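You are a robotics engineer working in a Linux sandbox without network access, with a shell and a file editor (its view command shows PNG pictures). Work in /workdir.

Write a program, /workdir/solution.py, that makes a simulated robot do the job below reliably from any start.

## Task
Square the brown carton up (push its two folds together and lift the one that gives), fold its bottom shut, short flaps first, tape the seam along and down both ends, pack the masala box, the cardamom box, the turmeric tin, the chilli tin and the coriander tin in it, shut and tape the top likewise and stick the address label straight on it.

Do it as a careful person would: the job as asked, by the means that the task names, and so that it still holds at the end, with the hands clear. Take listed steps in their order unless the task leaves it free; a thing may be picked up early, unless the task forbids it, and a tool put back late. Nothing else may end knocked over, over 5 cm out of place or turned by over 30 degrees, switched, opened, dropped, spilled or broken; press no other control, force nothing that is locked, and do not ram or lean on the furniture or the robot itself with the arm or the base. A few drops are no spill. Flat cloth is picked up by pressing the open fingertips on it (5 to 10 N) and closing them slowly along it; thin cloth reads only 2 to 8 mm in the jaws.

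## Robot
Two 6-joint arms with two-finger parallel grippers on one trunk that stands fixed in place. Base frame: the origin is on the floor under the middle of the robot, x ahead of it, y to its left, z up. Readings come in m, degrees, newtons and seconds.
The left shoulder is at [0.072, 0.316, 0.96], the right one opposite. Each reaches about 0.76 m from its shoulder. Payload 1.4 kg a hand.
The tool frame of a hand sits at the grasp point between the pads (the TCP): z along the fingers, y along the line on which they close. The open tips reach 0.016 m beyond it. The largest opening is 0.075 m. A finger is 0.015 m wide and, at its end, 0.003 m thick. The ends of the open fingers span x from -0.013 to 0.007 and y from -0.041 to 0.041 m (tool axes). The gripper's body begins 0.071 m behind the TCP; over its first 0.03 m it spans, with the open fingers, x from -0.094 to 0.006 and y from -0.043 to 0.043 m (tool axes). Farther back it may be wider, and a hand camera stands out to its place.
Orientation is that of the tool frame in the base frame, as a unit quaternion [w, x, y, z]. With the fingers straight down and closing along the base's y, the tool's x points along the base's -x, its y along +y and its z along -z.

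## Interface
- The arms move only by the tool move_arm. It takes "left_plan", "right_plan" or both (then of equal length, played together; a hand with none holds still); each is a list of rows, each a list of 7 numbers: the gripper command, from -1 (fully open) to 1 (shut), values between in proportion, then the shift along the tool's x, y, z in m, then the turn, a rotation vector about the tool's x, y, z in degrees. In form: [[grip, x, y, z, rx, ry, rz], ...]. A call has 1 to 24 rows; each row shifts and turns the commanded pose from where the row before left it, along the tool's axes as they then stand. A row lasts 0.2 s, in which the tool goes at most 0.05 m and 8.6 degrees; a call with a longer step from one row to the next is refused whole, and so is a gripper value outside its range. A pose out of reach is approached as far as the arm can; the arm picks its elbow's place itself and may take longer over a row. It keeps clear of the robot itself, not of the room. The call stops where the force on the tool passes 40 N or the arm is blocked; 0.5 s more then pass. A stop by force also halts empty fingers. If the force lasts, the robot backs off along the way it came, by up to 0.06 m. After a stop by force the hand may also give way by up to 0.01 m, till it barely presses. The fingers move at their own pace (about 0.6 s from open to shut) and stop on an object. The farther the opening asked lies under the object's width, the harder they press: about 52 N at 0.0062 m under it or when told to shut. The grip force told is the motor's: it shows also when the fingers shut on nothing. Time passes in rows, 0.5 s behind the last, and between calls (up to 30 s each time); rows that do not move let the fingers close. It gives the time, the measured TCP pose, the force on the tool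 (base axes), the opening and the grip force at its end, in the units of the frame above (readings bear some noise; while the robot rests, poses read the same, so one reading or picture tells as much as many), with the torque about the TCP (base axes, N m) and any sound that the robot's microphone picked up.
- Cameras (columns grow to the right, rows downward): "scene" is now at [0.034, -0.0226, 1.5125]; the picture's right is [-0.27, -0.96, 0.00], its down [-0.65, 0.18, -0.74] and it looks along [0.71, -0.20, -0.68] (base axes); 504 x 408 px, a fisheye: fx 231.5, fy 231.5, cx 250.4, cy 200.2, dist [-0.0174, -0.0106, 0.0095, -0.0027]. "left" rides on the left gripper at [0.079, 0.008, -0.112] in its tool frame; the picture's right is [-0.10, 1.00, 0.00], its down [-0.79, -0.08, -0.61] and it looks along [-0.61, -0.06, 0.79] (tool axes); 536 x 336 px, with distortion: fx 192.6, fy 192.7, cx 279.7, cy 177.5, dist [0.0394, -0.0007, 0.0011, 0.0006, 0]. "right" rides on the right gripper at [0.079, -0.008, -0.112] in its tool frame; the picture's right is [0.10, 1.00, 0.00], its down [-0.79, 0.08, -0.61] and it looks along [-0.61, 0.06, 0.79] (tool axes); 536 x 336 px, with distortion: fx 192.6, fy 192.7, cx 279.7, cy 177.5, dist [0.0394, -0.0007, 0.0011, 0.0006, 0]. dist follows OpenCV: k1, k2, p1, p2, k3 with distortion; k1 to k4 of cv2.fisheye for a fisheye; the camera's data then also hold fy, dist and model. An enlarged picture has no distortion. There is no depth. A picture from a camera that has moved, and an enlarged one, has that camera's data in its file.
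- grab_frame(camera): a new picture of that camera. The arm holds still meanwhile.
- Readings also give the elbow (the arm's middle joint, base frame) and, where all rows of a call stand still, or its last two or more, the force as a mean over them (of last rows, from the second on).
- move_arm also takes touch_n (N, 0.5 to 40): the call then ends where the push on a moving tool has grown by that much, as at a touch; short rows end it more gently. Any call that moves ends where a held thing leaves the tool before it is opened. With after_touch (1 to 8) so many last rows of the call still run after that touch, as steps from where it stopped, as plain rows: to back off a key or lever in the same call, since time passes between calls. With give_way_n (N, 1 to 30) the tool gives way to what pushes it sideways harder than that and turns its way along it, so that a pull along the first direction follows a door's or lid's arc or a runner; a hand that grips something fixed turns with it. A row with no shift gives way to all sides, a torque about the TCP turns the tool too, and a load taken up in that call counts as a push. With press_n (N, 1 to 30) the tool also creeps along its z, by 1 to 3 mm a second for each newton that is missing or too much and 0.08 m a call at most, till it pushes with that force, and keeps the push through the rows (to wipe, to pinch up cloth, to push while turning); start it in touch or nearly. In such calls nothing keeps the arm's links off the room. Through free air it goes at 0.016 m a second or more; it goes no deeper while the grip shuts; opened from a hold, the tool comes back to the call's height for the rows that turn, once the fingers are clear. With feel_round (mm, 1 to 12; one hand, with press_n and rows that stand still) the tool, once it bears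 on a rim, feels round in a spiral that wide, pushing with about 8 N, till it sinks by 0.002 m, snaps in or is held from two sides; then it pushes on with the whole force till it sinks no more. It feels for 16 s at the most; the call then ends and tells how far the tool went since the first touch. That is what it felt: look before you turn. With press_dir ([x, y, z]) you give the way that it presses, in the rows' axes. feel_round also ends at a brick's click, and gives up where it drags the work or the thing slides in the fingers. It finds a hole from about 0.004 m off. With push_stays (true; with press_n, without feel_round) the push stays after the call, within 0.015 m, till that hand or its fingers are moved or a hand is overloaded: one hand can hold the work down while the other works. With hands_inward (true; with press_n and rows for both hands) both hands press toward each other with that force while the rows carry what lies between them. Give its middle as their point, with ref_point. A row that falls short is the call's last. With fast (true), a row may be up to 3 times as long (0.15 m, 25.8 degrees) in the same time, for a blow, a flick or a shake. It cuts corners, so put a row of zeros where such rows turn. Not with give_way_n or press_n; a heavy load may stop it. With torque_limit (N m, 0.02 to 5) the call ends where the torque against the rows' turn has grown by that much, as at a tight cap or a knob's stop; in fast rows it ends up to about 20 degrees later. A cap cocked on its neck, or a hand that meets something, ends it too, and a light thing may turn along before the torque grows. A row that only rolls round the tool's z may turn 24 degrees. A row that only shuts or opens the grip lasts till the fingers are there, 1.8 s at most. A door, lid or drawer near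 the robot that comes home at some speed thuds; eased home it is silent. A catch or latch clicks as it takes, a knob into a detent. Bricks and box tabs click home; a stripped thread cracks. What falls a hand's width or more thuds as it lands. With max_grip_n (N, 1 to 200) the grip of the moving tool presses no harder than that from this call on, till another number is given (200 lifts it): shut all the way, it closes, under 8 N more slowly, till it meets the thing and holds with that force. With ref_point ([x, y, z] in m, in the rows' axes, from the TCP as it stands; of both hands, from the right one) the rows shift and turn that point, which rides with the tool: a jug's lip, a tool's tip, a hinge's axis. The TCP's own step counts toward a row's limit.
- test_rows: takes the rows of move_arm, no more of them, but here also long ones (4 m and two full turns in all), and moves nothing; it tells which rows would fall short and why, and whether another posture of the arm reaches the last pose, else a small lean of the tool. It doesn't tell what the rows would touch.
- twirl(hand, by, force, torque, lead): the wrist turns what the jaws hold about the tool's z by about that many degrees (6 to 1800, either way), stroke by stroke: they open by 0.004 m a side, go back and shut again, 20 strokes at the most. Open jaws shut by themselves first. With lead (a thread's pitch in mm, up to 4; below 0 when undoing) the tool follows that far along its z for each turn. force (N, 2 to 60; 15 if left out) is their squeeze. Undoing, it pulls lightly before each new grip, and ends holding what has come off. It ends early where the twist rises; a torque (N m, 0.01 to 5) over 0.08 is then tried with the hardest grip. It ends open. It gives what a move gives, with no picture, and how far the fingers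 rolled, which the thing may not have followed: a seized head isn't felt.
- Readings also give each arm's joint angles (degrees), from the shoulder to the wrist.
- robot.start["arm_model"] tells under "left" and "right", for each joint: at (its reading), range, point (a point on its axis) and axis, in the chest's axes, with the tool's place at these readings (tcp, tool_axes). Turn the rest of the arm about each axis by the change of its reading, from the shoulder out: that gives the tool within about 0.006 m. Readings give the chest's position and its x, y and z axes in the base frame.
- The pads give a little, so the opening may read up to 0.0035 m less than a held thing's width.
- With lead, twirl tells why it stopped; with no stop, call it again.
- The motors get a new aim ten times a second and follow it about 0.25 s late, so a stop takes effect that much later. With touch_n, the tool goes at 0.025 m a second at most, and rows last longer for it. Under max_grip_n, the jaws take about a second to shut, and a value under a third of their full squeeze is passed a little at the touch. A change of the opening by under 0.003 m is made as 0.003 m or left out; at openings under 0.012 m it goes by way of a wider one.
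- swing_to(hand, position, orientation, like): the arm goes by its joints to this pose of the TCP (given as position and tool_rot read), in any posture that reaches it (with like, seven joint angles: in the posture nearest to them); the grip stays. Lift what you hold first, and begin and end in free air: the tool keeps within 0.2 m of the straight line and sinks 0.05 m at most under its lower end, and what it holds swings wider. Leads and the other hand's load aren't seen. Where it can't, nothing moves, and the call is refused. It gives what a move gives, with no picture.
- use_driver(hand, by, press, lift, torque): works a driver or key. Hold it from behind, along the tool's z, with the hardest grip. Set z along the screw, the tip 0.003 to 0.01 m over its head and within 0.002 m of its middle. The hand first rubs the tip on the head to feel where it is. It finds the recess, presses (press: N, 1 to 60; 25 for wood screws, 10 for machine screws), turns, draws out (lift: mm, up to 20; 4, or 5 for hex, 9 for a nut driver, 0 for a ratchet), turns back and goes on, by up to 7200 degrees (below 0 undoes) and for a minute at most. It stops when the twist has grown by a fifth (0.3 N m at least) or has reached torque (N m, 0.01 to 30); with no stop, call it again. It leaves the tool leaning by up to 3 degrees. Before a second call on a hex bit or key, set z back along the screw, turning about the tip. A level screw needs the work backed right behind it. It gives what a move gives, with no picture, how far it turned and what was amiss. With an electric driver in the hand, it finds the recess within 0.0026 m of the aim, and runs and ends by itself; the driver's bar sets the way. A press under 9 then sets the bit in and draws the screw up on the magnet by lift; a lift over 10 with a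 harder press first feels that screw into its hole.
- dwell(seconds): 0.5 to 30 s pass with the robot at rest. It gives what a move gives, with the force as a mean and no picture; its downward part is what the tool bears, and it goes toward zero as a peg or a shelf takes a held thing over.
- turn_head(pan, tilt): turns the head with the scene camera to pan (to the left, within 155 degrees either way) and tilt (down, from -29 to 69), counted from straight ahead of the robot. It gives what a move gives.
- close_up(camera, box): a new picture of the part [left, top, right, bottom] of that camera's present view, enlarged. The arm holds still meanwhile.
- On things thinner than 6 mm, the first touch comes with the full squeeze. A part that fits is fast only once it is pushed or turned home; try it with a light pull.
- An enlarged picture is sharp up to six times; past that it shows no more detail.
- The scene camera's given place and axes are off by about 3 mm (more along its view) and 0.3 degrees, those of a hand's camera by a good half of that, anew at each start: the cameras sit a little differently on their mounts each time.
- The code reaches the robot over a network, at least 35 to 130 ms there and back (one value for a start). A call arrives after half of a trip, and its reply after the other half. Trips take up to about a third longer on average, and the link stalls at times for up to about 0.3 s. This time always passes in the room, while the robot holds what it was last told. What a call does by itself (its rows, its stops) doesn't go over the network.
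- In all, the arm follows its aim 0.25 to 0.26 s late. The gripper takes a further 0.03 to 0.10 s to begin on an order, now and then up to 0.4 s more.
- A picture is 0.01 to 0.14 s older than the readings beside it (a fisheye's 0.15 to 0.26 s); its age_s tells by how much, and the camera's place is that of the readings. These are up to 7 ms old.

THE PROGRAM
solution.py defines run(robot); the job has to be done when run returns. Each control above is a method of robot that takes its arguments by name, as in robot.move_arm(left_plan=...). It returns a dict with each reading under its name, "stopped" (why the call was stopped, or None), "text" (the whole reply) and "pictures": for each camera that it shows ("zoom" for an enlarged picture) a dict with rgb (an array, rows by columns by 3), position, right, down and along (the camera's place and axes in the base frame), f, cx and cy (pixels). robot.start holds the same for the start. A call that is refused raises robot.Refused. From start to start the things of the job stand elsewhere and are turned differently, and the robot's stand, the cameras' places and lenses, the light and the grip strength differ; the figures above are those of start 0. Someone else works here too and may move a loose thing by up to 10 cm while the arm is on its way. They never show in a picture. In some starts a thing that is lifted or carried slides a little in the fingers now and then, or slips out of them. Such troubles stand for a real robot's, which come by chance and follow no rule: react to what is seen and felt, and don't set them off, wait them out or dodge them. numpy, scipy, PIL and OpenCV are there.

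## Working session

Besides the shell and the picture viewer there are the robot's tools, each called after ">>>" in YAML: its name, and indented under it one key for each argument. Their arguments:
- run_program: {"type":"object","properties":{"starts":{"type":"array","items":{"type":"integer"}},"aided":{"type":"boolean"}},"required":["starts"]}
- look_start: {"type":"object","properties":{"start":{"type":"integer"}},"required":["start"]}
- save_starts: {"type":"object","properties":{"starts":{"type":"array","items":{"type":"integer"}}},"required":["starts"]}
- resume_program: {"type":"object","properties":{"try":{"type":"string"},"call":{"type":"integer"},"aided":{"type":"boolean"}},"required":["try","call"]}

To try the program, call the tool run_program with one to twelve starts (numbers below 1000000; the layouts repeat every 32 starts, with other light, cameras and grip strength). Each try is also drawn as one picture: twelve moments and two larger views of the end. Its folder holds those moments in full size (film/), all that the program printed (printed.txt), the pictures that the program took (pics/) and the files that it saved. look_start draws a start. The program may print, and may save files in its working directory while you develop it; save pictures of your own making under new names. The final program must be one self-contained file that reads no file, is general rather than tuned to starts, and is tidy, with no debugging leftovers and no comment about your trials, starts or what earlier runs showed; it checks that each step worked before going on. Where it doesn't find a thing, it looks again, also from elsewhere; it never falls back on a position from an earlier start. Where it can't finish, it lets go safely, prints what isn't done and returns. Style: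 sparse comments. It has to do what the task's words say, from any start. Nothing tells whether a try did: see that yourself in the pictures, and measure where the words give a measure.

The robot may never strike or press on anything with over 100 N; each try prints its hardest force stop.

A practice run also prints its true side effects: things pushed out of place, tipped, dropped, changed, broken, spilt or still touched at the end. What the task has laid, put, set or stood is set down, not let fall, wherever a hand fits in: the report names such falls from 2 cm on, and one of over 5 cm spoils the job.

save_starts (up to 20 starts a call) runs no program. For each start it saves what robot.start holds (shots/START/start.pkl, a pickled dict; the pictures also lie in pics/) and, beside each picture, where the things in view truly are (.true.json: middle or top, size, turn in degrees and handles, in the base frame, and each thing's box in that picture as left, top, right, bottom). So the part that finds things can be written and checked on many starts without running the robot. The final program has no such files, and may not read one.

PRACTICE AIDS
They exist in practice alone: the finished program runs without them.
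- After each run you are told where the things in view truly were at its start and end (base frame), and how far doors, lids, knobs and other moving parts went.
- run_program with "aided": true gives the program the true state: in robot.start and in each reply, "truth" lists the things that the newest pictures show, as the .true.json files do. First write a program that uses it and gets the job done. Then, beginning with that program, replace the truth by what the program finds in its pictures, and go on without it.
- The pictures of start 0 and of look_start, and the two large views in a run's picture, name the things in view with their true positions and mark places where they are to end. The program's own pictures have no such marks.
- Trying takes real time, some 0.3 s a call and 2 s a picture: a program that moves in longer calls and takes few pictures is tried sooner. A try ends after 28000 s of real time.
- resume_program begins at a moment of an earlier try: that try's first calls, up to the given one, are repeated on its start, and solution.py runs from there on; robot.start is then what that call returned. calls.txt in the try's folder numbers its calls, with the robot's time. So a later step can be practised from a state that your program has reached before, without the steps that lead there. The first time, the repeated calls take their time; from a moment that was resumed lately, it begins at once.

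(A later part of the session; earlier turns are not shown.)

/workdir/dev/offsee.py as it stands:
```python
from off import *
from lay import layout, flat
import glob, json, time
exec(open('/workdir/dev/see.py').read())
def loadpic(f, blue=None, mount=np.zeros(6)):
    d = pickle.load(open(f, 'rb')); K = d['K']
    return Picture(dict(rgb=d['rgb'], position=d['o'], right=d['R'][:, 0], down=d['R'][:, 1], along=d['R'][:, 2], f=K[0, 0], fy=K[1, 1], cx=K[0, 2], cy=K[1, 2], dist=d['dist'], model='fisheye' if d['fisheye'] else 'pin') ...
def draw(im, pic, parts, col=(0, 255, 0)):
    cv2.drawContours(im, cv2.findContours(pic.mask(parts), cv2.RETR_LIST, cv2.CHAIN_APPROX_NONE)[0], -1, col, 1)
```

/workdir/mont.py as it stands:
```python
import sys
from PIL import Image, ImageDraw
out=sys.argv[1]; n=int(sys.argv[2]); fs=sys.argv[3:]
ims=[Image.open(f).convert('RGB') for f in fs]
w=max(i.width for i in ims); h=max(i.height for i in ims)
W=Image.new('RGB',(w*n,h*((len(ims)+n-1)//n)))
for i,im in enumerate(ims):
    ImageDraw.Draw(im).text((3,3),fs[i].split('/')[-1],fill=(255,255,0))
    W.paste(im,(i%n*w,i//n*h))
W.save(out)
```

```bash
cd /workdir; grep -c 'UPSET crease' runs/*/log.txt | grep -v ':0' | tail -40; echo; grep -c ' crease [lr]' runs/10[0-8]*/log.txt | grep -v ':0' | tail -30; cd dev; git log --oneline 2>/dev/null | head; ls -lt *.bak* old* 2>/dev/null | head
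```

```text
runs/122_start110/log.txt:2
runs/122_start111/log.txt:2
runs/122_start112/log.txt:2
runs/122_start114/log.txt:3

runs/100_start101/log.txt:3
runs/102_start101/log.txt:2
runs/107_start104/log.txt:2
runs/107_start105/log.txt:4
runs/107_start106/log.txt:4
runs/107_start107/log.txt:4
runs/108_start104/log.txt:4
runs/108_start105/log.txt:4
runs/108_start106/log.txt:4
runs/108_start109/log.txt:4
old:
total 864
-rw-r--r-- 1 agent agent 77114 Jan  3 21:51 job_c14a.py
-rw-r--r-- 1 agent agent 20739 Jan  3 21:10 see_c13a.py
-rw-r--r-- 1 agent agent 17938 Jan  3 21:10 base_c13a.py
-rw-r--r-- 1 agent agent 72497 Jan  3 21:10 job_c13a.py
-rw-r--r-- 1 agent agent 70706 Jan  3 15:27 job_c12a.py
-rw-r--r-- 1 agent agent 68823 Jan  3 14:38 job_c11.py
-rw-r--r-- 1 agent agent 20606 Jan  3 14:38 see_c11.py
-rw-r--r-- 1 agent agent 17938 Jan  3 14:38 base_c11.py
```

```bash
cd /workdir/dev; ls -l --time-style=full-iso ../runs/108_start104/log.txt ../runs/107_start104/log.txt; ls ../runs/108_start104 | head -5; ls ../runs/108_start104/*.py 2>/dev/null; diff old/base_c13a.py base.py; diff old/job_c13a.py job.py | grep '^<' | cut -c1-200 | head -80
```

```text
-rw-r--r-- 1 agent agent  6004 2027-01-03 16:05:53.937160263 +0000 ../runs/107_start104/log.txt
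-rw-r--r-- 1 agent agent 17215 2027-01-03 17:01:25.208202986 +0000 ../runs/108_start104/log.txt
calls.txt
film.png
log.txt
mark_009_survey.pkl
mark_096_square.pkl
../runs/108_start104/solution.py
270,277c270,277
<     def room(self, arm, Q, gap, beside=None, ignore=()):
<         """How far the arm stays from the things and from the other arm, for rows of joint angles."""
<         c, r = arm.balls(Q, gap)
<         blocks = [k for name, ks in self.blocks.items() if name not in ignore for k in ks]
<         least = np.min([(outside(c, *k) - r).min(1) for k in blocks], axis=0)
<         other = self.other(arm)
<         c2, r2 = other.balls(other.q if beside is None else beside, other.gap)
<         return np.min([least, apart(c, r, c2, r2), apart(c[:, :-17], r[:-17], c[:, -5:], r[-5:])], axis=0)
---
>     def rooms(self, arm, Q, gap):
>         """How far the arm stays from each thing and from the robot itself, for rows of joint angles."""
>         (c, r), other = arm.balls(Q, gap), self.other(arm)
>         return {'other arm': apart(c, r, *other.balls(other.q, other.gap)), 'upper arm': apart(c[:, :-17], r[:-17], c[:, -5:], r[-5:]),
>                 **{name: np.min([(outside(c, *k) - r).min(1) for k in blocks], axis=0) for name, blocks in self.blocks.items()}}
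> 
>     def room(self, arm, Q, gap, ignore=()):
>         return np.min([room for name, room in self.rooms(arm, Q, gap).items() if name not in ignore], axis=0)
282c282
<         tight = self.room(arm, ends, gap) - 0.004
---
>         tight = self.rooms(arm, ends, gap)
288c288
<             return (np.minimum(wide, (tight + 0.2 * near).min(1)) - self.room(arm, Q, gap)).max()
---
>             return max((np.minimum(wide, (tight[name] - 0.004 + 0.2 * near).min(1)) - room).max() for name, room in self.rooms(arm, Q, gap).items())
<         self.gun = self.label = self.flat = None
<         self.edge, *self.ends, self.card = find_table(self.whole)
<         x, low, high = self.card
<         self.blocks['card'] = [(vec(x, (low + high) / 2, TABLE) + rot(Y, 20) @ (0.06, 0, 0.15), rot(Y, 20), vec(0.12, high - low, 0.3))]
<         self.see_tools()
<         self.gun = pose
<         self.blocks['gun'] = [slab(pose, (0.112, 0.112, 0.058), (0.037, 0.0085, 0)), slab(pose, (0.14, 0.026, 0.042), (-0.084, -0.0178, 0)),
<                               slab(pose, (0.08, 0.05, 0.058), (0.115, -0.038, 0))]
<     def see_tools(self):
<             gun, label = find_gun(pic, self.on_table), find_label(pic, lambda p: self.on_table(p) and p[1] < -0.1)
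<             if gun is not None and label is not None:
<                 err(self, 'red tape gun', gun), err(self, 'address label', label)  #D
<                 self.note_gun(gun)
<                 self.label = label
<                 self.blocks['feeder'] = [slab(label, (0.12, 0.118, 0.075), (0.026, 0, 0)), slab(label, (0.114, 0.076, 0.075))]
<                 return True
<         self.search('the tape gun or the label', (((0.42, -0.35), 85), ((0.45, -0.35), 115)), find)
<             room = np.min([self.room(L, k[ok], gap, ignore=('table', 'carton', *ignore)) for k in (q, above)], axis=0)
<                 return ok[np.argmin(cost[ok] + 300 * np.maximum(clear - room, 0) + 50 * (room < 0))]
< BENCH_ZONE = slab((0.41, 0.035, 0), (0.42, 0.47, 0.2))
<         return [BENCH_ZONE, slab(goal, (0.15, 0.16, 0.2), (0.04, 0.25, 0)), slab(goal, (0.29, 0.49, 0.2), (0, 0.025, 0)),
<                 self.clear([slab(self.tube, (0.15, 0.16, 0.2), (0.04, 0.24, 0)), slab(self.tube, (0.29, 0.49, 0.2), (0, 0.025, 0)), BENCH_ZONE])
<     return vec(*pose[:2], TABLE + h) + yawed(pose[2]) @ grip[0], yawed(pose[2]) @ grip[1]
<         p = p + 0.7 * lifted(Rg @ off, 0)
<         self.go(R, grip=1, max_grip_n=200)
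<         if not 0.015 < R.gap < 0.04:
<         self.taping, self.tint, R.put_back = grip is TAPE_GRIP, pic.blue, partial(self.lay_gun, self.gun)
<         unsure = self.taping and self.grip is not TAPE_GRIP
<         self.go(R, grip=opening(0.056))
<         raise Failed('the tape gun is out of reach')
<         self.see_tools()
<         return np.linalg.norm(self.gun[:2] - goal[:2]) < 0.015 and abs(wrap(self.gun[2] - goal[2])) < 8
<             self.until(lambda: self.gun_at(goal), 'the tape gun is not in its place', self.move_gun, goal)
<         start = np.broadcast_to(start, len(arms))
<         angles = np.linspace(start, end, 2 + int(np.abs(end - start).max() / 15))[1:]
<         self.move({a: [self.flap_pose(a, short, k, face, force) for k in ks] for a, ks in zip(arms, angles.T)}, step=0.016, rest=int(force > 0))
<         start = np.clip(min(self.flaps[2:]) - 20, -65, 0)
<         self.reach_flaps((L,), False, start)
<         """Bends a pair of flaps outward. The farther a flap is bent, the harder it is to push back."""
<         arms, angles = (self.L, self.R), vec(-88 if short else -48, -88)
<         self.sweep(arms, short, 22, angles, -1, 1)
<         self.sweep(arms, short, angles, -10, -1)
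< STRIP = np.array([(x, y, z) for x, y in ((0.079, 0.0439), (0.1517, -0.0428), (0.1545, -0.0505), (0.151, -0.059)) for z in (0.005, 0.053)])
< TAPING = (0.435, 0.008, 152.0)
<             if not self.box_at(BENCH, 0.04, 13):
<     def spares_left_arm(self):
<         """At the end of the seam the gun's handle comes close to the left shoulder."""
<         return self.box.at(0.36)[1] < 0.205
<         self.place_box(TAPING, 0.03, 6, self.spares_left_arm)
<             self.set_aside(name, [BENCH_ZONE])
<         self.see_tools()
```

```bash
cd /workdir; sed -n '168,182p' runs/122_start114/calls.txt | cut -c1-260; cat dev/t67.py; cat dev/offjob.py dev/t64.py
```

```text
168 515.9 s move_arm
169 519.3 s move_arm
170 519.5 s close_up
171 530.0 s move_arm
172 533.8 s move_arm
173 534.8 s move_arm
174 536.5 s move_arm
175 538.0 s move_arm
176 539.0 s move_arm
177 540.4 s move_arm
178 549.4 s move_arm
179 553.0 s move_arm
180 553.1 s close_up
181 563.5 s move_arm
182 567.4 s move_arm
from t64 import *
b = job(f'/workdir/runs/122_start114/mark_140_stand_tube.pkl'); b.note_card(*b.card)
b.note_box(vec(0.432, 0.006, 154, 1, -4, 4, -1, 2), b.box.c[2])
class Stop(Exception): pass
def travel(goals):
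    for a, (p, R, g) in goals.items():
        t = time.time(); gap = 0.045
        way = b.route(a, a.chain.ik(p, a.leant(p, R, 0))[0], gap)
        Q = np.vstack([np.linspace(u, v, 2 + int(np.abs(v - u).max() / 0.17))[1:] for u, v in zip(way, way[1:])])
        print(round(time.time() - t, 1), a.margin(p, R), np.degrees(way).round())
        for k, v in b.rooms(a, Q, gap).items():
            if v.min() < 0.035: print(k, mm(v), v.min())
    raise Stop
b.travel = travel
for k in (0, 3):
    with suppress(Stop): b.crease(k)
from offsee import *
exec(open('/workdir/dev/job.py').read())
def job(f):
    m = pickle.load(open(f, 'rb'))
    class Rb: start = S
    b = (globals().get('Job') or Folder)(Rb); b.__dict__.update({k: v for k, v in m[2].items() if k != 'whole'})
    if 'box' in m[2]: b.box = Box(*m[2]['box'])
    b.L.q = b.L.chain.ik(vec(0, 0.54, 0.96), down(105))[0]; b.R.q = b.R.chain.ik(vec(0, -0.44, 0.96), down(-105))[0]
    return b
def rooms(b, a, p, Rm, gap):
    q, m = a.chain.ik(p, Rm); c, r = a.balls(q, gap)
    out = {n: min((float((d := outside(c[0], *k) - r).min().round(3)), int(d.argmin()) - len(r)) for k in ks) for n, ks in b.blocks.items()}
    return round(float(m)), {n: v for n, v in out.items() if v[0] < 0.025}
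from offjob import *
import time
def mm(v): return ','.join('%d' % round(1000 * x) for x in v)
import offjob; offjob.mm = mm; offjob.err = lambda *a: 0
def chain(b, pose):
    b.note_gun(np.array(pose)); out = []
    b.take_fallen_gun = lambda g: None
    def lay(p):
        p = p.copy(); out.append(p.round(2))
        if abs(p[4]) < 70: b.note_gun(p[:3])
        else: p[3] = {90: 0, -90: 18, 180: -6}[int(p[4])]; b.note_gun(p)
    b0 = b.box; b.place_box = lambda g, *a: b.note_box(vec(*g, 0, *b.flaps), b.box.c[2])
    b.lay_gun = lay; b.flip_gun = lambda t, s, k, w, place: b.note_gun(place)
    try:
        for k in range(3):
            b.right_gun()
            if len(b.gun) == 3: return 'ok'
        return 'loop'
    except Failed: return 'fail%d' % k
    finally: b.place_box((*b0.c[:2], b0.yaw))
if __name__ == '__main__':
  for f, pose in (('108_start109/mark_234', (0.447, -0.258, 198.15, -6.1, 183, -0.004)), ('108_start104/mark_269', (0.453, -0.351, 152.4, -6.5, 189, -0.009))):
    b = job(f'/workdir/runs/{f}_shut_bottom.pkl'); b.note_card(*b.card); t = time.time()
    print(chain(b, pose), time.time() - t)
```

```bash
cd /workdir/runs; diff <(sed -n '1,/^class View/p' 108_start104/solution.py) <(sed -n '1,/^class View/p' 122_start114/solution.py) | cut -c1-200; diff <(sed -n '/^class Folder/,/def flap_pose/p' 108_start104/solution.py) <(sed -n '/^class Folder/,/def flap_pose/p' 122_start114/solution.py) | cut -c1-200;  diff <(sed -n '/def rest/,/def get_clear/p' 108_start104/solution.py) <(sed -n '/def rest/,/def get_clear/p' 122_start114/solution.py); diff <(sed -n '/^def hand_spheres/,/def apart/p' 108_start104/solution.py) <(sed -n '/^def hand_spheres/,/def apart/p' 122_start114/solution.py); cd ../dev; python3 t67.py
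```

```text
270,277c270,277
<     def room(self, arm, Q, gap, beside=None, ignore=()):
<         """How far the arm stays from the things and from the other arm, for rows of joint angles."""
<         c, r = arm.balls(Q, gap)
<         blocks = [k for name, ks in self.blocks.items() if name not in ignore for k in ks]
<         least = np.min([(outside(c, *k) - r).min(1) for k in blocks], axis=0)
<         other = self.other(arm)
<         c2, r2 = other.balls(other.q if beside is None else beside, other.gap)
<         return np.min([least, apart(c, r, c2, r2), apart(c[:, :-17], r[:-17], c[:, -5:], r[-5:])], axis=0)
---
>     def rooms(self, arm, Q, gap):
>         """How far the arm stays from each thing and from the robot itself, for rows of joint angles."""
>         (c, r), other = arm.balls(Q, gap), self.other(arm)
>         return {'other arm': apart(c, r, *other.balls(other.q, other.gap)), 'upper arm': apart(c[:, :-17], r[:-17], c[:, -5:], r[-5:]),
>                 **{name: np.min([(outside(c, *k) - r).min(1) for k in blocks], axis=0) for name, blocks in self.blocks.items()}}
> 
>     def room(self, arm, Q, gap, ignore=()):
>         return np.min([room for name, room in self.rooms(arm, Q, gap).items() if name not in ignore], axis=0)
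282c282
<         tight = self.room(arm, ends, gap) - 0.004
---
>         tight = self.rooms(arm, ends, gap)
288c288
<             return (np.minimum(wide, (tight + 0.2 * near).min(1)) - self.room(arm, Q, gap)).max()
---
>             return max((np.minimum(wide, (tight[name] - 0.004 + 0.2 * near).min(1)) - room).max() for name, room in self.rooms(arm, Q, gap).items())
0.7 37.872260163937334 [[-111.  -17.  123.   73.   90.   -6.]
 [ -89.  -16.  117.   79.   96.  -22.]
 [  43.   -2.   99.   26.   92.  -14.]
 [  52.    1.  103.   32.   85.  -11.]]
trunk 27,27,27,27,27,27,27,27,27,27,27,27,27,27,27,27,27,27 0.02720000000000005
carton 321,322,324,326,327,328,326,325,322,301,251,202,155,102,63,63,78,13 0.012937705862339723
0.7 31.504675670444172 [[-104.    4.  105.   71.   90.    1.]
 [-106.    5.   97.   66.   84.    1.]
 [  67.  -20.  129.  -14.  132.   21.]
 [  70.  -17.  143.  -12.  131.   19.]]
trunk 27,27,27,27,27,27,27,27,27,27,27,27,27,27,27,27,27,27,27,27,27 0.02720000000000005
carton 320,317,314,311,308,305,301,298,273,234,192,150,109,75,61,63,72,89,115,50,9 0.00894776506587751
```

```bash
cd /workdir; ./lg1 122 113 'tape_seam @' 34; echo ----; ./lg1 122 138 'shut_bottom @' 40; grep '^==' runs/122_start138/log.txt; ls runs/122_start113/*.png | tail -22 | xargs -n1 basename | tr '\n' ' '; ls runs/122_start138/*.png | tail -42 | xargs -n1 basename | tr '\n' ' '
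```

```text
== tape_seam @382 t=1138 cpu=362
 clamp l t1168 484,105,863 e 23,9,-8 F 10,12,-2 gap 55.1
 clamp r t1168 394,-43,891 e 2,-20,-18 F -12,-14,5 gap 0.0
 T: bc 407,-40,868/-36/91
slack 0.0009801165168152604
 aloft l t1174 412,96,950 e 0,1,-2 F -1,0,2 gap 55.1
 aloft r t1174 408,-50,959 e 9,1,2 F -4,0,-1 gap 0.0
 T: bc 426,-104,866/10/90
lying [ 0.4116 0.0166 -12. ]
 rolled l t1179 480,141,860 e 3,-1,0 F -6,-1,0 gap 55.1
 rolled r t1179 450,-99,921 e 24,24,58 F 10,5,28 gap 0.0
 T: bbf=90 bc 471,-139,860/12/81 fbf=90 lbf=93 rbf=95
POSTURE on end
 flap r t1216 417,-179,988 e 3,3,5 F 0,0,-3 gap 0.0
 T: bbf=90 bc 492,-214,780/2/19 fbf=90 ftf=4 lbf=93
pitch 22
UPSET stand_upright the flap was missed
POSTURE on end
 flap r t1250 420,-183,986 e 3,-1,3 F 0,0,-2 gap 0.0
 T: bbf=90 bc 492,-214,780/2/19 fbf=90 ftf=4 lbf=93
pitch 22
UPSET stand_upright the flap was missed
POSTURE on end
 flap r t1282 418,-182,986 e 4,-1,3 F 0,0,-3 gap 0.0
 T: bbf=90 bc 492,-214,780/2/19 fbf=90 ftf=4 lbf=93
pitch 22
UPSET stand_upright the flap was missed
POSTURE on end
 flap r t1315 418,-182,988 e 3,0,5 F -1,0,-2 gap 0.0
 T: bbf=90 bc 492,-214,780/2/19 fbf=90 ftf=4 lbf=93
pitch 22
UPSET stand_upright the flap was missed
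POSTURE on end
 flap r t1348 420,-182,988 e 4,2,5 F 0,0,-3 gap 0.0
----
== shut_bottom @242 t=761 cpu=240
 pinch l t786 480,98,899 e 16,21,-8 F 5,11,2 gap 0.0
 pinch r t786 423,-58,908 e -15,-16,-13 F -8,-14,4 gap 0.0
 T: bc 493,87,866/155/90
 steered l t788 470,65,899 e 29,17,-6 F 6,10,2 gap 0.0
 steered r t788 379,-72,905 e -20,-15,-17 F 0,-9,3 gap 0.0
 T: bc 481,53,866/141/90
seen box 423,-8 142,0,90,90,49,52 err -8,1 0.0 90
seen box 428,-8 142,0,90,90,48,55 err -3,1 0.2 90
 pinch l t839 468,69,903 e 20,19,-4 F 9,12,3 gap 0.0
 pinch r t839 383,-72,908 e -20,-16,-15 F -10,-14,4 gap 0.0
 T: bc 482,55,866/142/90
 steered l t841 467,68,902 e 24,18,-5 F 8,10,4 gap 0.0
 steered r t841 380,-72,906 e -18,-16,-18 F -1,-9,4 gap 0.0
 T: bc 481,54,866/142/90
seen box 423,-8 142,0,90,90,48,55 err -7,1 0.0 90
seen box 428,-9 142,0,90,90,48,54 err -2,1 0.0 90
 pinch l t890 471,66,896 e 23,18,-10 F 10,11,3 gap 0.0
 pinch r t890 384,-74,908 e -19,-17,-16 F -10,-14,6 gap 0.0
 T: bc 481,54,866/142/90
 steered l t892 470,65,896 e 26,16,-11 F 11,10,1 gap 0.0
 steered r t892 381,-73,906 e -17,-18,-18 F -1,-11,5 gap 0.0
 T: bc 480,53,866/142/90
seen box 423,-8 142,0,90,90,48,54 err -8,0 0.0 90
seen box 428,-8 142,0,90,90,47,59 err -3,0 -0.3 90
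 pinch l t942 473,66,898 e 24,17,-9 F 9,10,3 gap 0.0
 pinch r t942 382,-72,906 e -22,-16,-18 F -10,-12,4 gap 0.0
 T: bc 482,54,866/140/90
 steered l t943 471,64,898 e 27,15,-9 F 10,10,3 gap 0.0
 steered r t943 379,-72,905 e -19,-17,-19 F -1,-8,4 gap 0.0
 T: bc 480,52,866/140/90
seen box 423,-8 142,0,90,90,47,59 err -5,-1 0.0 90
seen box 426,-7 142,0,90,90,48,55 err -2,1 0.0 90
 pinch l t993 470,66,899 e 24,15,-8 F 8,11,2 gap 0.0
 pinch r t993 378,-71,906 e -23,-17,-17 F -11,-12,4 gap 0.0
 T: bc 479,54,866/141/90
 steered l t994 469,65,899 e 26,16,-8 F 10,11,2 gap 0.0
 steered r t994 377,-71,906 e -22,-15,-18 F -2,-9,4 gap 0.0
 T: bc 479,54,866/141/90
seen box 423,-8 142,0,90,90,48,55 err -6,0 1.0 90
== survey @10 t=22 cpu=8
== square @85 t=264 cpu=80
== park_gun @100 t=307 cpu=99
== stand_tube @117 t=356 cpu=111
== crease_flaps @158 t=489 cpu=155
== shut_short @199 t=625 cpu=197
== shut_bottom @242 t=761 cpu=240
p030_see_box.png p031_see_box.png p032_see_box.png p033_see_gun.png p034_take_gun.png p035_in_hand.png p036_in_hand.png p037_sight_roller.png p038_see_box.png p039_in_hand.png p040_in_hand.png p041_in_hand.png p042_see_box.png p043_turn_over.png p044_turn_over.png p045_turn_over.png p046_turn_over.png p047_turn_over.png p048_turn_over.png p049_turn_over.png p050_turn_over.png p051_stages.png p068_see_box.png p069_see_box.png p070_see_box.png p071_see_box.png p072_see_box.png p073_see_gun.png p074_take_gun.png p075_see_gun.png p076_see_box.png p077_see_box.png p078_see_box.png p079_see_box.png p080_see_box.png p081_see_box.png p082_take_gun.png p083_in_hand.png p084_in_hand.png p085_sight_roller.png p086_in_hand.png p087_in_hand.png p088_see_box.png p089_see_box.png p090_see_box.png p091_see_box.png p092_see_box.png p093_see_box.png p094_see_box.png p095_see_gun.png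 p096_see_box.png p097_see_box.png p098_see_box.png p099_see_box.png p100_see_box.png p101_see_box.png p102_take_gun.png p103_in_hand.png p104_in_hand.png p105_sight_roller.png p106_in_hand.png p107_in_hand.png p108_see_box.png p109_stages.png 
```

```bash
cd /workdir; grep -E '^(sight|touch|UPSET|table)' runs/122_start138/log.txt | cut -c1-150; python3 mont.py /tmp/m.png 3 runs/122_start113/p042_see_box.png runs/122_start113/p043_turn_over.png runs/122_start138/p085_sight_roller.png; grep -h -A7 '^   clamp l' runs/10[78]_*/log.txt runs/11[0-3]_*/log.txt | grep -E 'clamp|slack|aloft' | cut -c1-100 | head -30; grep 'seen box' runs/122_start113/log.txt | tail -2
```

```text
table 0.193 [-0.752  0.648] [ 0.576 -0.28   0.164] [-3.1  1.  -2.2  2.8 -1.4  1.1]
UPSET raise_tube right hand out of reach, approached as far as the arm can
touch -3 err 11,-4,-4 true -54,-149,-169
sight 10,-1,-3 0.04 err 9,-7,-7 true -55,-163,-129
UPSET lay_tape the roller is not to be seen
touch -3 err 11,-6,-4 true -77,-140,-169
sight -62,6,-3 0.94 err 12,-8,-6 true -58,-158,-124
UPSET lay_tape the roller is not to be seen
touch -2 err 10,-8,-4 true -80,-143,-170
sight -63,9,-2 0.92 err 11,-9,-5 true -58,-162,-124
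UPSET lay_tape the roller is not to be seen
touch -4 err 12,-7,-6 true -77,-143,-169
sight 10,-1,-4 0.03 err 13,-8,-7 true -56,-162,-126
UPSET lay_tape the roller is not to be seen
   clamp l t792 479,112,866 e 19,10,-6 F 9,12,0 gap 55.0
   clamp r t792 389,-33,895 e 2,-18,-14 F -9,-14,4 gap 0.0
slack -0.0027006689717204713
   aloft l t798 422,108,937 e 10,13,-15 F -1,14,0 gap 55.0
   aloft r t798 400,-66,940 e 1,-15,-17 F -8,-13,0 gap 0.0
   clamp l t1181 486,121,868 e 19,9,-3 F 5,12,2 gap 54.9
   clamp r t1181 394,-28,887 e 0,-24,-22 F -11,-13,7 gap 0.0
slack 0.002240289719610322
   aloft l t1188 420,105,939 e 8,10,-13 F -1,15,0 gap 54.9
   aloft r t1188 398,-70,935 e -1,-19,-23 F -8,-13,-1 gap 0.0
   clamp l t725 493,111,870 e 21,6,-1 F 8,12,-3 gap 55.0
   clamp r t725 407,-40,886 e -2,-22,-22 F -12,-15,2 gap 0.0
slack 0.0008948416425722805
   aloft l t731 423,102,945 e 11,7,-6 F -1,14,1 gap 55.0
   aloft r t731 394,-70,931 e -5,-19,-26 F -8,-14,-3 gap 0.0
   clamp l t782 455,91,870 e 17,7,-1 F 5,13,-1 gap 54.9
   clamp r t782 388,-72,887 e 5,-27,-20 F -9,-16,2 gap 0.0
slack 0.002888293929309227
   aloft l t788 408,102,947 e -4,7,-4 F -7,11,0 gap 55.5
   aloft r t788 413,-70,936 e 14,-19,-21 F -3,-12,0 gap 0.0
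   clamp l t965 509,96,871 e 25,8,0 F 10,12,-4 gap 54.6
   clamp r t965 414,-50,888 e 0,-20,-20 F -13,-15,3 gap 0.0
slack 0.001170030493391594
   aloft l t972 429,106,944 e 17,11,-7 F -1,14,0 gap 54.6
   aloft r t972 400,-67,942 e 1,-16,-16 F -8,-14,-1 gap 0.0
   clamp l t1139 466,96,870 e 16,6,-1 F 4,12,1 gap 54.8
   clamp r t1139 390,-60,887 e 2,-26,-21 F -6,-14,2 gap 0.0
slack 0.00042659549731249857
   aloft l t1145 448,101,947 e 7,7,-5 F -3,11,1 gap 54.8
   aloft r t1145 429,-70,935 e 2,-19,-23 F -8,-12,-4 gap 0.0
seen box 441,20 149,0,90,90,90,90 err 2,1 0.0 90
seen box 441,18 149,0,90,90,90,90 err 3,-1 0.4 90
```

View /tmp/m.png

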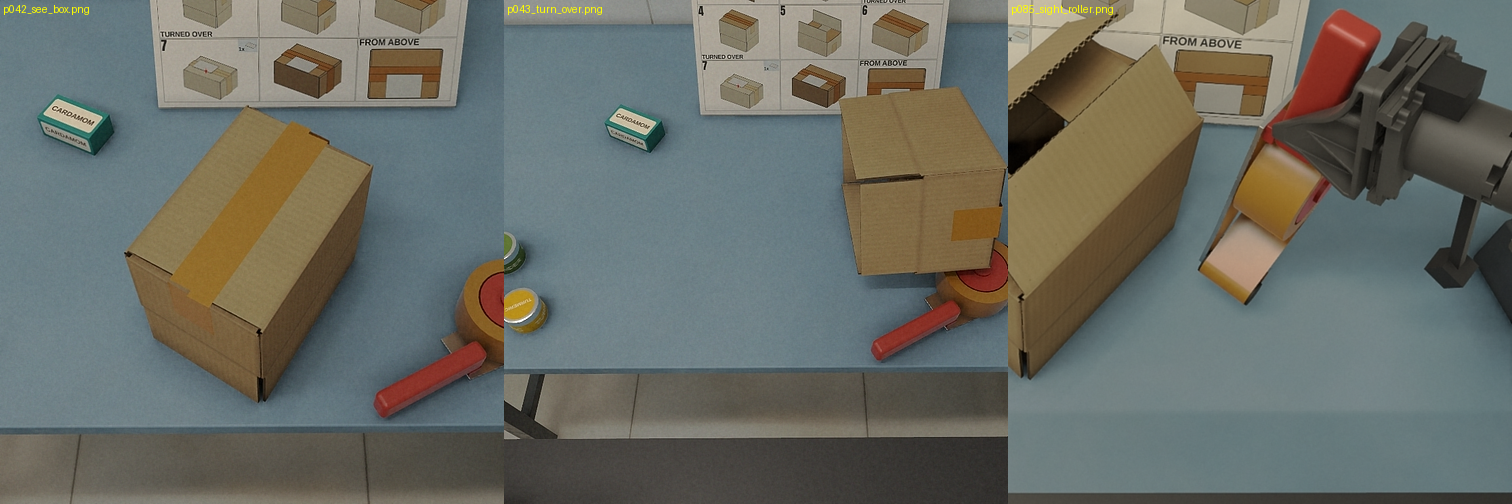

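```bash
cd /workdir; python3 mont.py /tmp/m.png 4 runs/122_start113/p037_sight_roller.png $(ls runs/108_start10[469]/*sight_roller.png | sed -n '1p;3p;4p'); cd dev; sed -n 1,135p see.py
```

```text
LENGTH, WIDTH, HEIGHT, FLAP = 0.22, 0.15, 0.101, 0.076
BLUE = vec(86, 103, 117)
PACKET, TIN = vec(0.085, 0.048, 0.036), vec(0.054, 0.054, 0.041)
GOODS = {'masala box': (PACKET, 13, 29, 0.47), 'cardamom box': (PACKET, 155, 192, 0.37), 'turmeric tin': (TIN, 39, 56, 0.56),
         'chilli tin': (TIN, -14, 12, 0.48), 'coriander tin': (TIN, 66, 125, 0.3)}
LABEL = vec(0.114, 0.076, 0.0)
LABEL_Z = TABLE + 0.075
CORNERS = np.array([[i, j, k] for i in (-0.5, 0.5) for j in (-0.5, 0.5) for k in (-0.5, 0.5)])
RING = np.array([[np.cos(a) / 2, np.sin(a) / 2, k] for a in np.linspace(0, 2 * np.pi, 20, endpoint=False) for k in (-0.5, 0.5)])


def placed(parts, pose, z=TABLE):
    """Point sets of a thing's convex parts, taken from its own frame to the pose x, y, yaw."""
    return [p @ yawed(pose[2]).T + (pose[0], pose[1], z) for p in parts]


def summit(worth, guesses, steps, rounds=5, keep=1):
    """Climbs from the best few guesses, in steps that are halved each round."""
    moves = np.diag(steps)[np.array(steps) > 0]
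    moves = [*moves, *(0.7 * (a + s * b) for i, a in enumerate(moves[:4]) for b in moves[:i] for s in (-1, 1))]

    def climb(best, x, size):
        for _ in range(12):
            before = best
            for d in (s * size * m for m in moves for s in (-1, 1)):
                if (g := worth(x + d)) > best:
                    best, x = g, x + d
            if best == before:
                break
        return best, x

    found = [(worth(g), g) for g in np.array(guesses, float)]
    for k in range(rounds):
        found = [climb(*f, 0.5 ** k) for f in sorted(found, key=lambda f: -f[0])[:max(keep // 4 ** k, 1)]]
    return found[0][1]


class Picture(View):
    """A view whose colours are balanced on the table's blue."""

    def __init__(self, pic, blue=None, mount=np.zeros(6)):
        super().__init__(pic)
        self.o, self.R = self.o + mount[:3], Rot.from_rotvec(mount[3:]).as_matrix() @ self.R
        self.blue = self.table_colour() if blue is None else blue
        rgb = (cv2.GaussianBlur(self.rgb, (0, 0), 0.7) * (BLUE / self.blue)).astype(np.float32)
        self.hue, self.sat, self.val = cv2.split(cv2.cvtColor(rgb / 255, cv2.COLOR_RGB2HSV))
        r, g, b = cv2.split(np.log(rgb + 4))
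        self.warm = r - b
        tint = np.log(BLUE + 4)
        off = np.hypot(r - b - tint[0] + tint[2], 1.5 * (g - b - tint[1] + tint[2]))
        self.table = (np.clip(1.9 - off / 0.11, 0, 1) * (self.val > 0.14)).astype(np.float32)
        self.free = np.ones(self.val.shape, np.float32)

    def cover(self, centres, radii):
        """Leaves out of all fits what these balls hide."""
        for c, r in zip(centres, radii):
            if (c - self.o) @ self.R[:, 2] > 0.02:
                rim = self.project(c + 2 * r * (RING[::2] * (1, 1, 0)) @ tool(c - self.o, self.R[:, 1]).T)
                cv2.fillConvexPoly(self.free, np.clip(rim, -5000, 5000).astype(np.int32), 0)

    def ignore(self, other, mask):
        """Leaves out of all fits what the mask marks in another picture from the same place."""
        h, w = self.free.shape
        uv = other.project(self.o + self.rays(np.stack(np.meshgrid(np.arange(0, w, 3), np.arange(0, h, 3)), -1) + 1))
        self.free *= 1 - cv2.resize(cv2.remap(mask.astype(np.float32), uv.astype(np.float32), None, cv2.INTER_LINEAR), (w, h))
        return self

    def table_colour(self):
        h, w = self.rgb.shape[:2]
        u = self.project([(x, y, TABLE) for x in np.arange(0.33, 0.86, 0.01) for y in np.arange(-0.58, 0.62, 0.01)
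                          if (vec(x, y, TABLE) - self.o) @ self.R[:, 2] > 0.05]).astype(int)
        u = u[(u >= 0).all(1) & (u < (w, h)).all(1)]
        seen = cv2.blur(self.rgb, (3, 3))[u[:, 1], u[:, 0]] + 1.0
        seen = seen[seen[:, 1] > 0.7 * np.median(seen[:, 1])]
        cold = seen[:, 2] / seen[:, 0]
        return np.median(seen[cold > 0.9 * np.percentile(cold, 80)], 0)

    def coloured(self, low, high, sat):
        return ((self.hue - low) % 360 < high - low) & (self.sat > sat) & (self.val > 0.13)

    def card(self):
        """Speaks for cardboard (1) or for bare table (-1) at each pixel."""
        return (np.clip(self.warm / 0.12 - 1, 0, 1) * self.coloured(18, 65, 0.1) - self.table).astype(np.float32)

    def paint(self, image, part, value):
        cv2.fillConvexPoly(image, cv2.convexHull(np.clip(self.project(part) * 16, -1e5, 1e5).astype(np.int32)), value, shift=4)

    def mask(self, parts):
        mask = np.zeros(self.rgb.shape[:2], np.uint8)
        for part in parts:
            self.paint(mask, part, 1)
        return mask

    def total(self, score, parts):
        mask = self.mask(parts)
        return cv2.mean(score, mask)[0] * cv2.countNonZero(mask)

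    def share(self, score, parts):
        return cv2.mean(score.astype(np.float32), self.mask(parts) & (self.free > 0))[0]

    def fit(self, score, shape, *search):
        """The parameters whose outline takes in the most score."""
        score = score.astype(np.float32) * self.free
        return summit(lambda x: self.total(score, shape(x)), *search)

    def blobs(self, mask, z, join=5):
        """Area in square metres and place of each patch of the mask, if it lies level at height z; the largest first."""
        grown = cv2.dilate(mask.astype(np.uint8), np.ones((join, join), np.uint8))
        count, index = cv2.connectedComponents(grown)
        found = []
        for k in np.flatnonzero(np.bincount(index[mask], minlength=count) > 12):
            uv = np.argwhere((index == k) & mask)[:, ::-1]
            p = self.on_plane(uv.mean(0), z)
            if self.rays(uv.mean(0))[2] < 0:
                d = p - self.o
                found.append((len(uv) * (d @ self.R[:, 2]) ** 3 / self.K[0, 0] ** 2 / -d[2], p))
        return sorted(found, key=lambda k: -k[0])


PLATE = (0.156, -0.0745, 0.412, -0.409, 0.89)


def find_mount(pic):
    """The head camera's error in place and turn, from the edges of the robot's own base plate."""
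    front, back, left, right, z = PLATE
    marks = [((x, y, z), d) for x, d in ((front, X), (back, -X)) for y in np.linspace(-0.39, 0.39, 36) if x > 0 or abs(y) > 0.12]
    marks += [((x, y, z), d) for y, d in ((left, Y), (right, -Y)) for x in np.linspace(-0.066, 0.148, 28)]
    at, out = (np.array(m) for m in zip(*(m for m in marks if pic.free[tuple(pic.project(m[0]).astype(int)[::-1])])))
    k = np.arange(-0.022, 0.0221, 0.0005)
    uv = pic.project(at[:, None] + k[:, None] * out[:, None]).astype(np.float32)
    line = cv2.remap(pic.rgb.astype(np.float32).sum(2), uv, None, cv2.INTER_LINEAR)
    rise = np.clip(line[:, 12:] - line[:, :-12], 0.01, None) ** 4
    rays = at + out * (rise @ k[6:-6] / rise.sum(1))[:, None] - pic.o
```

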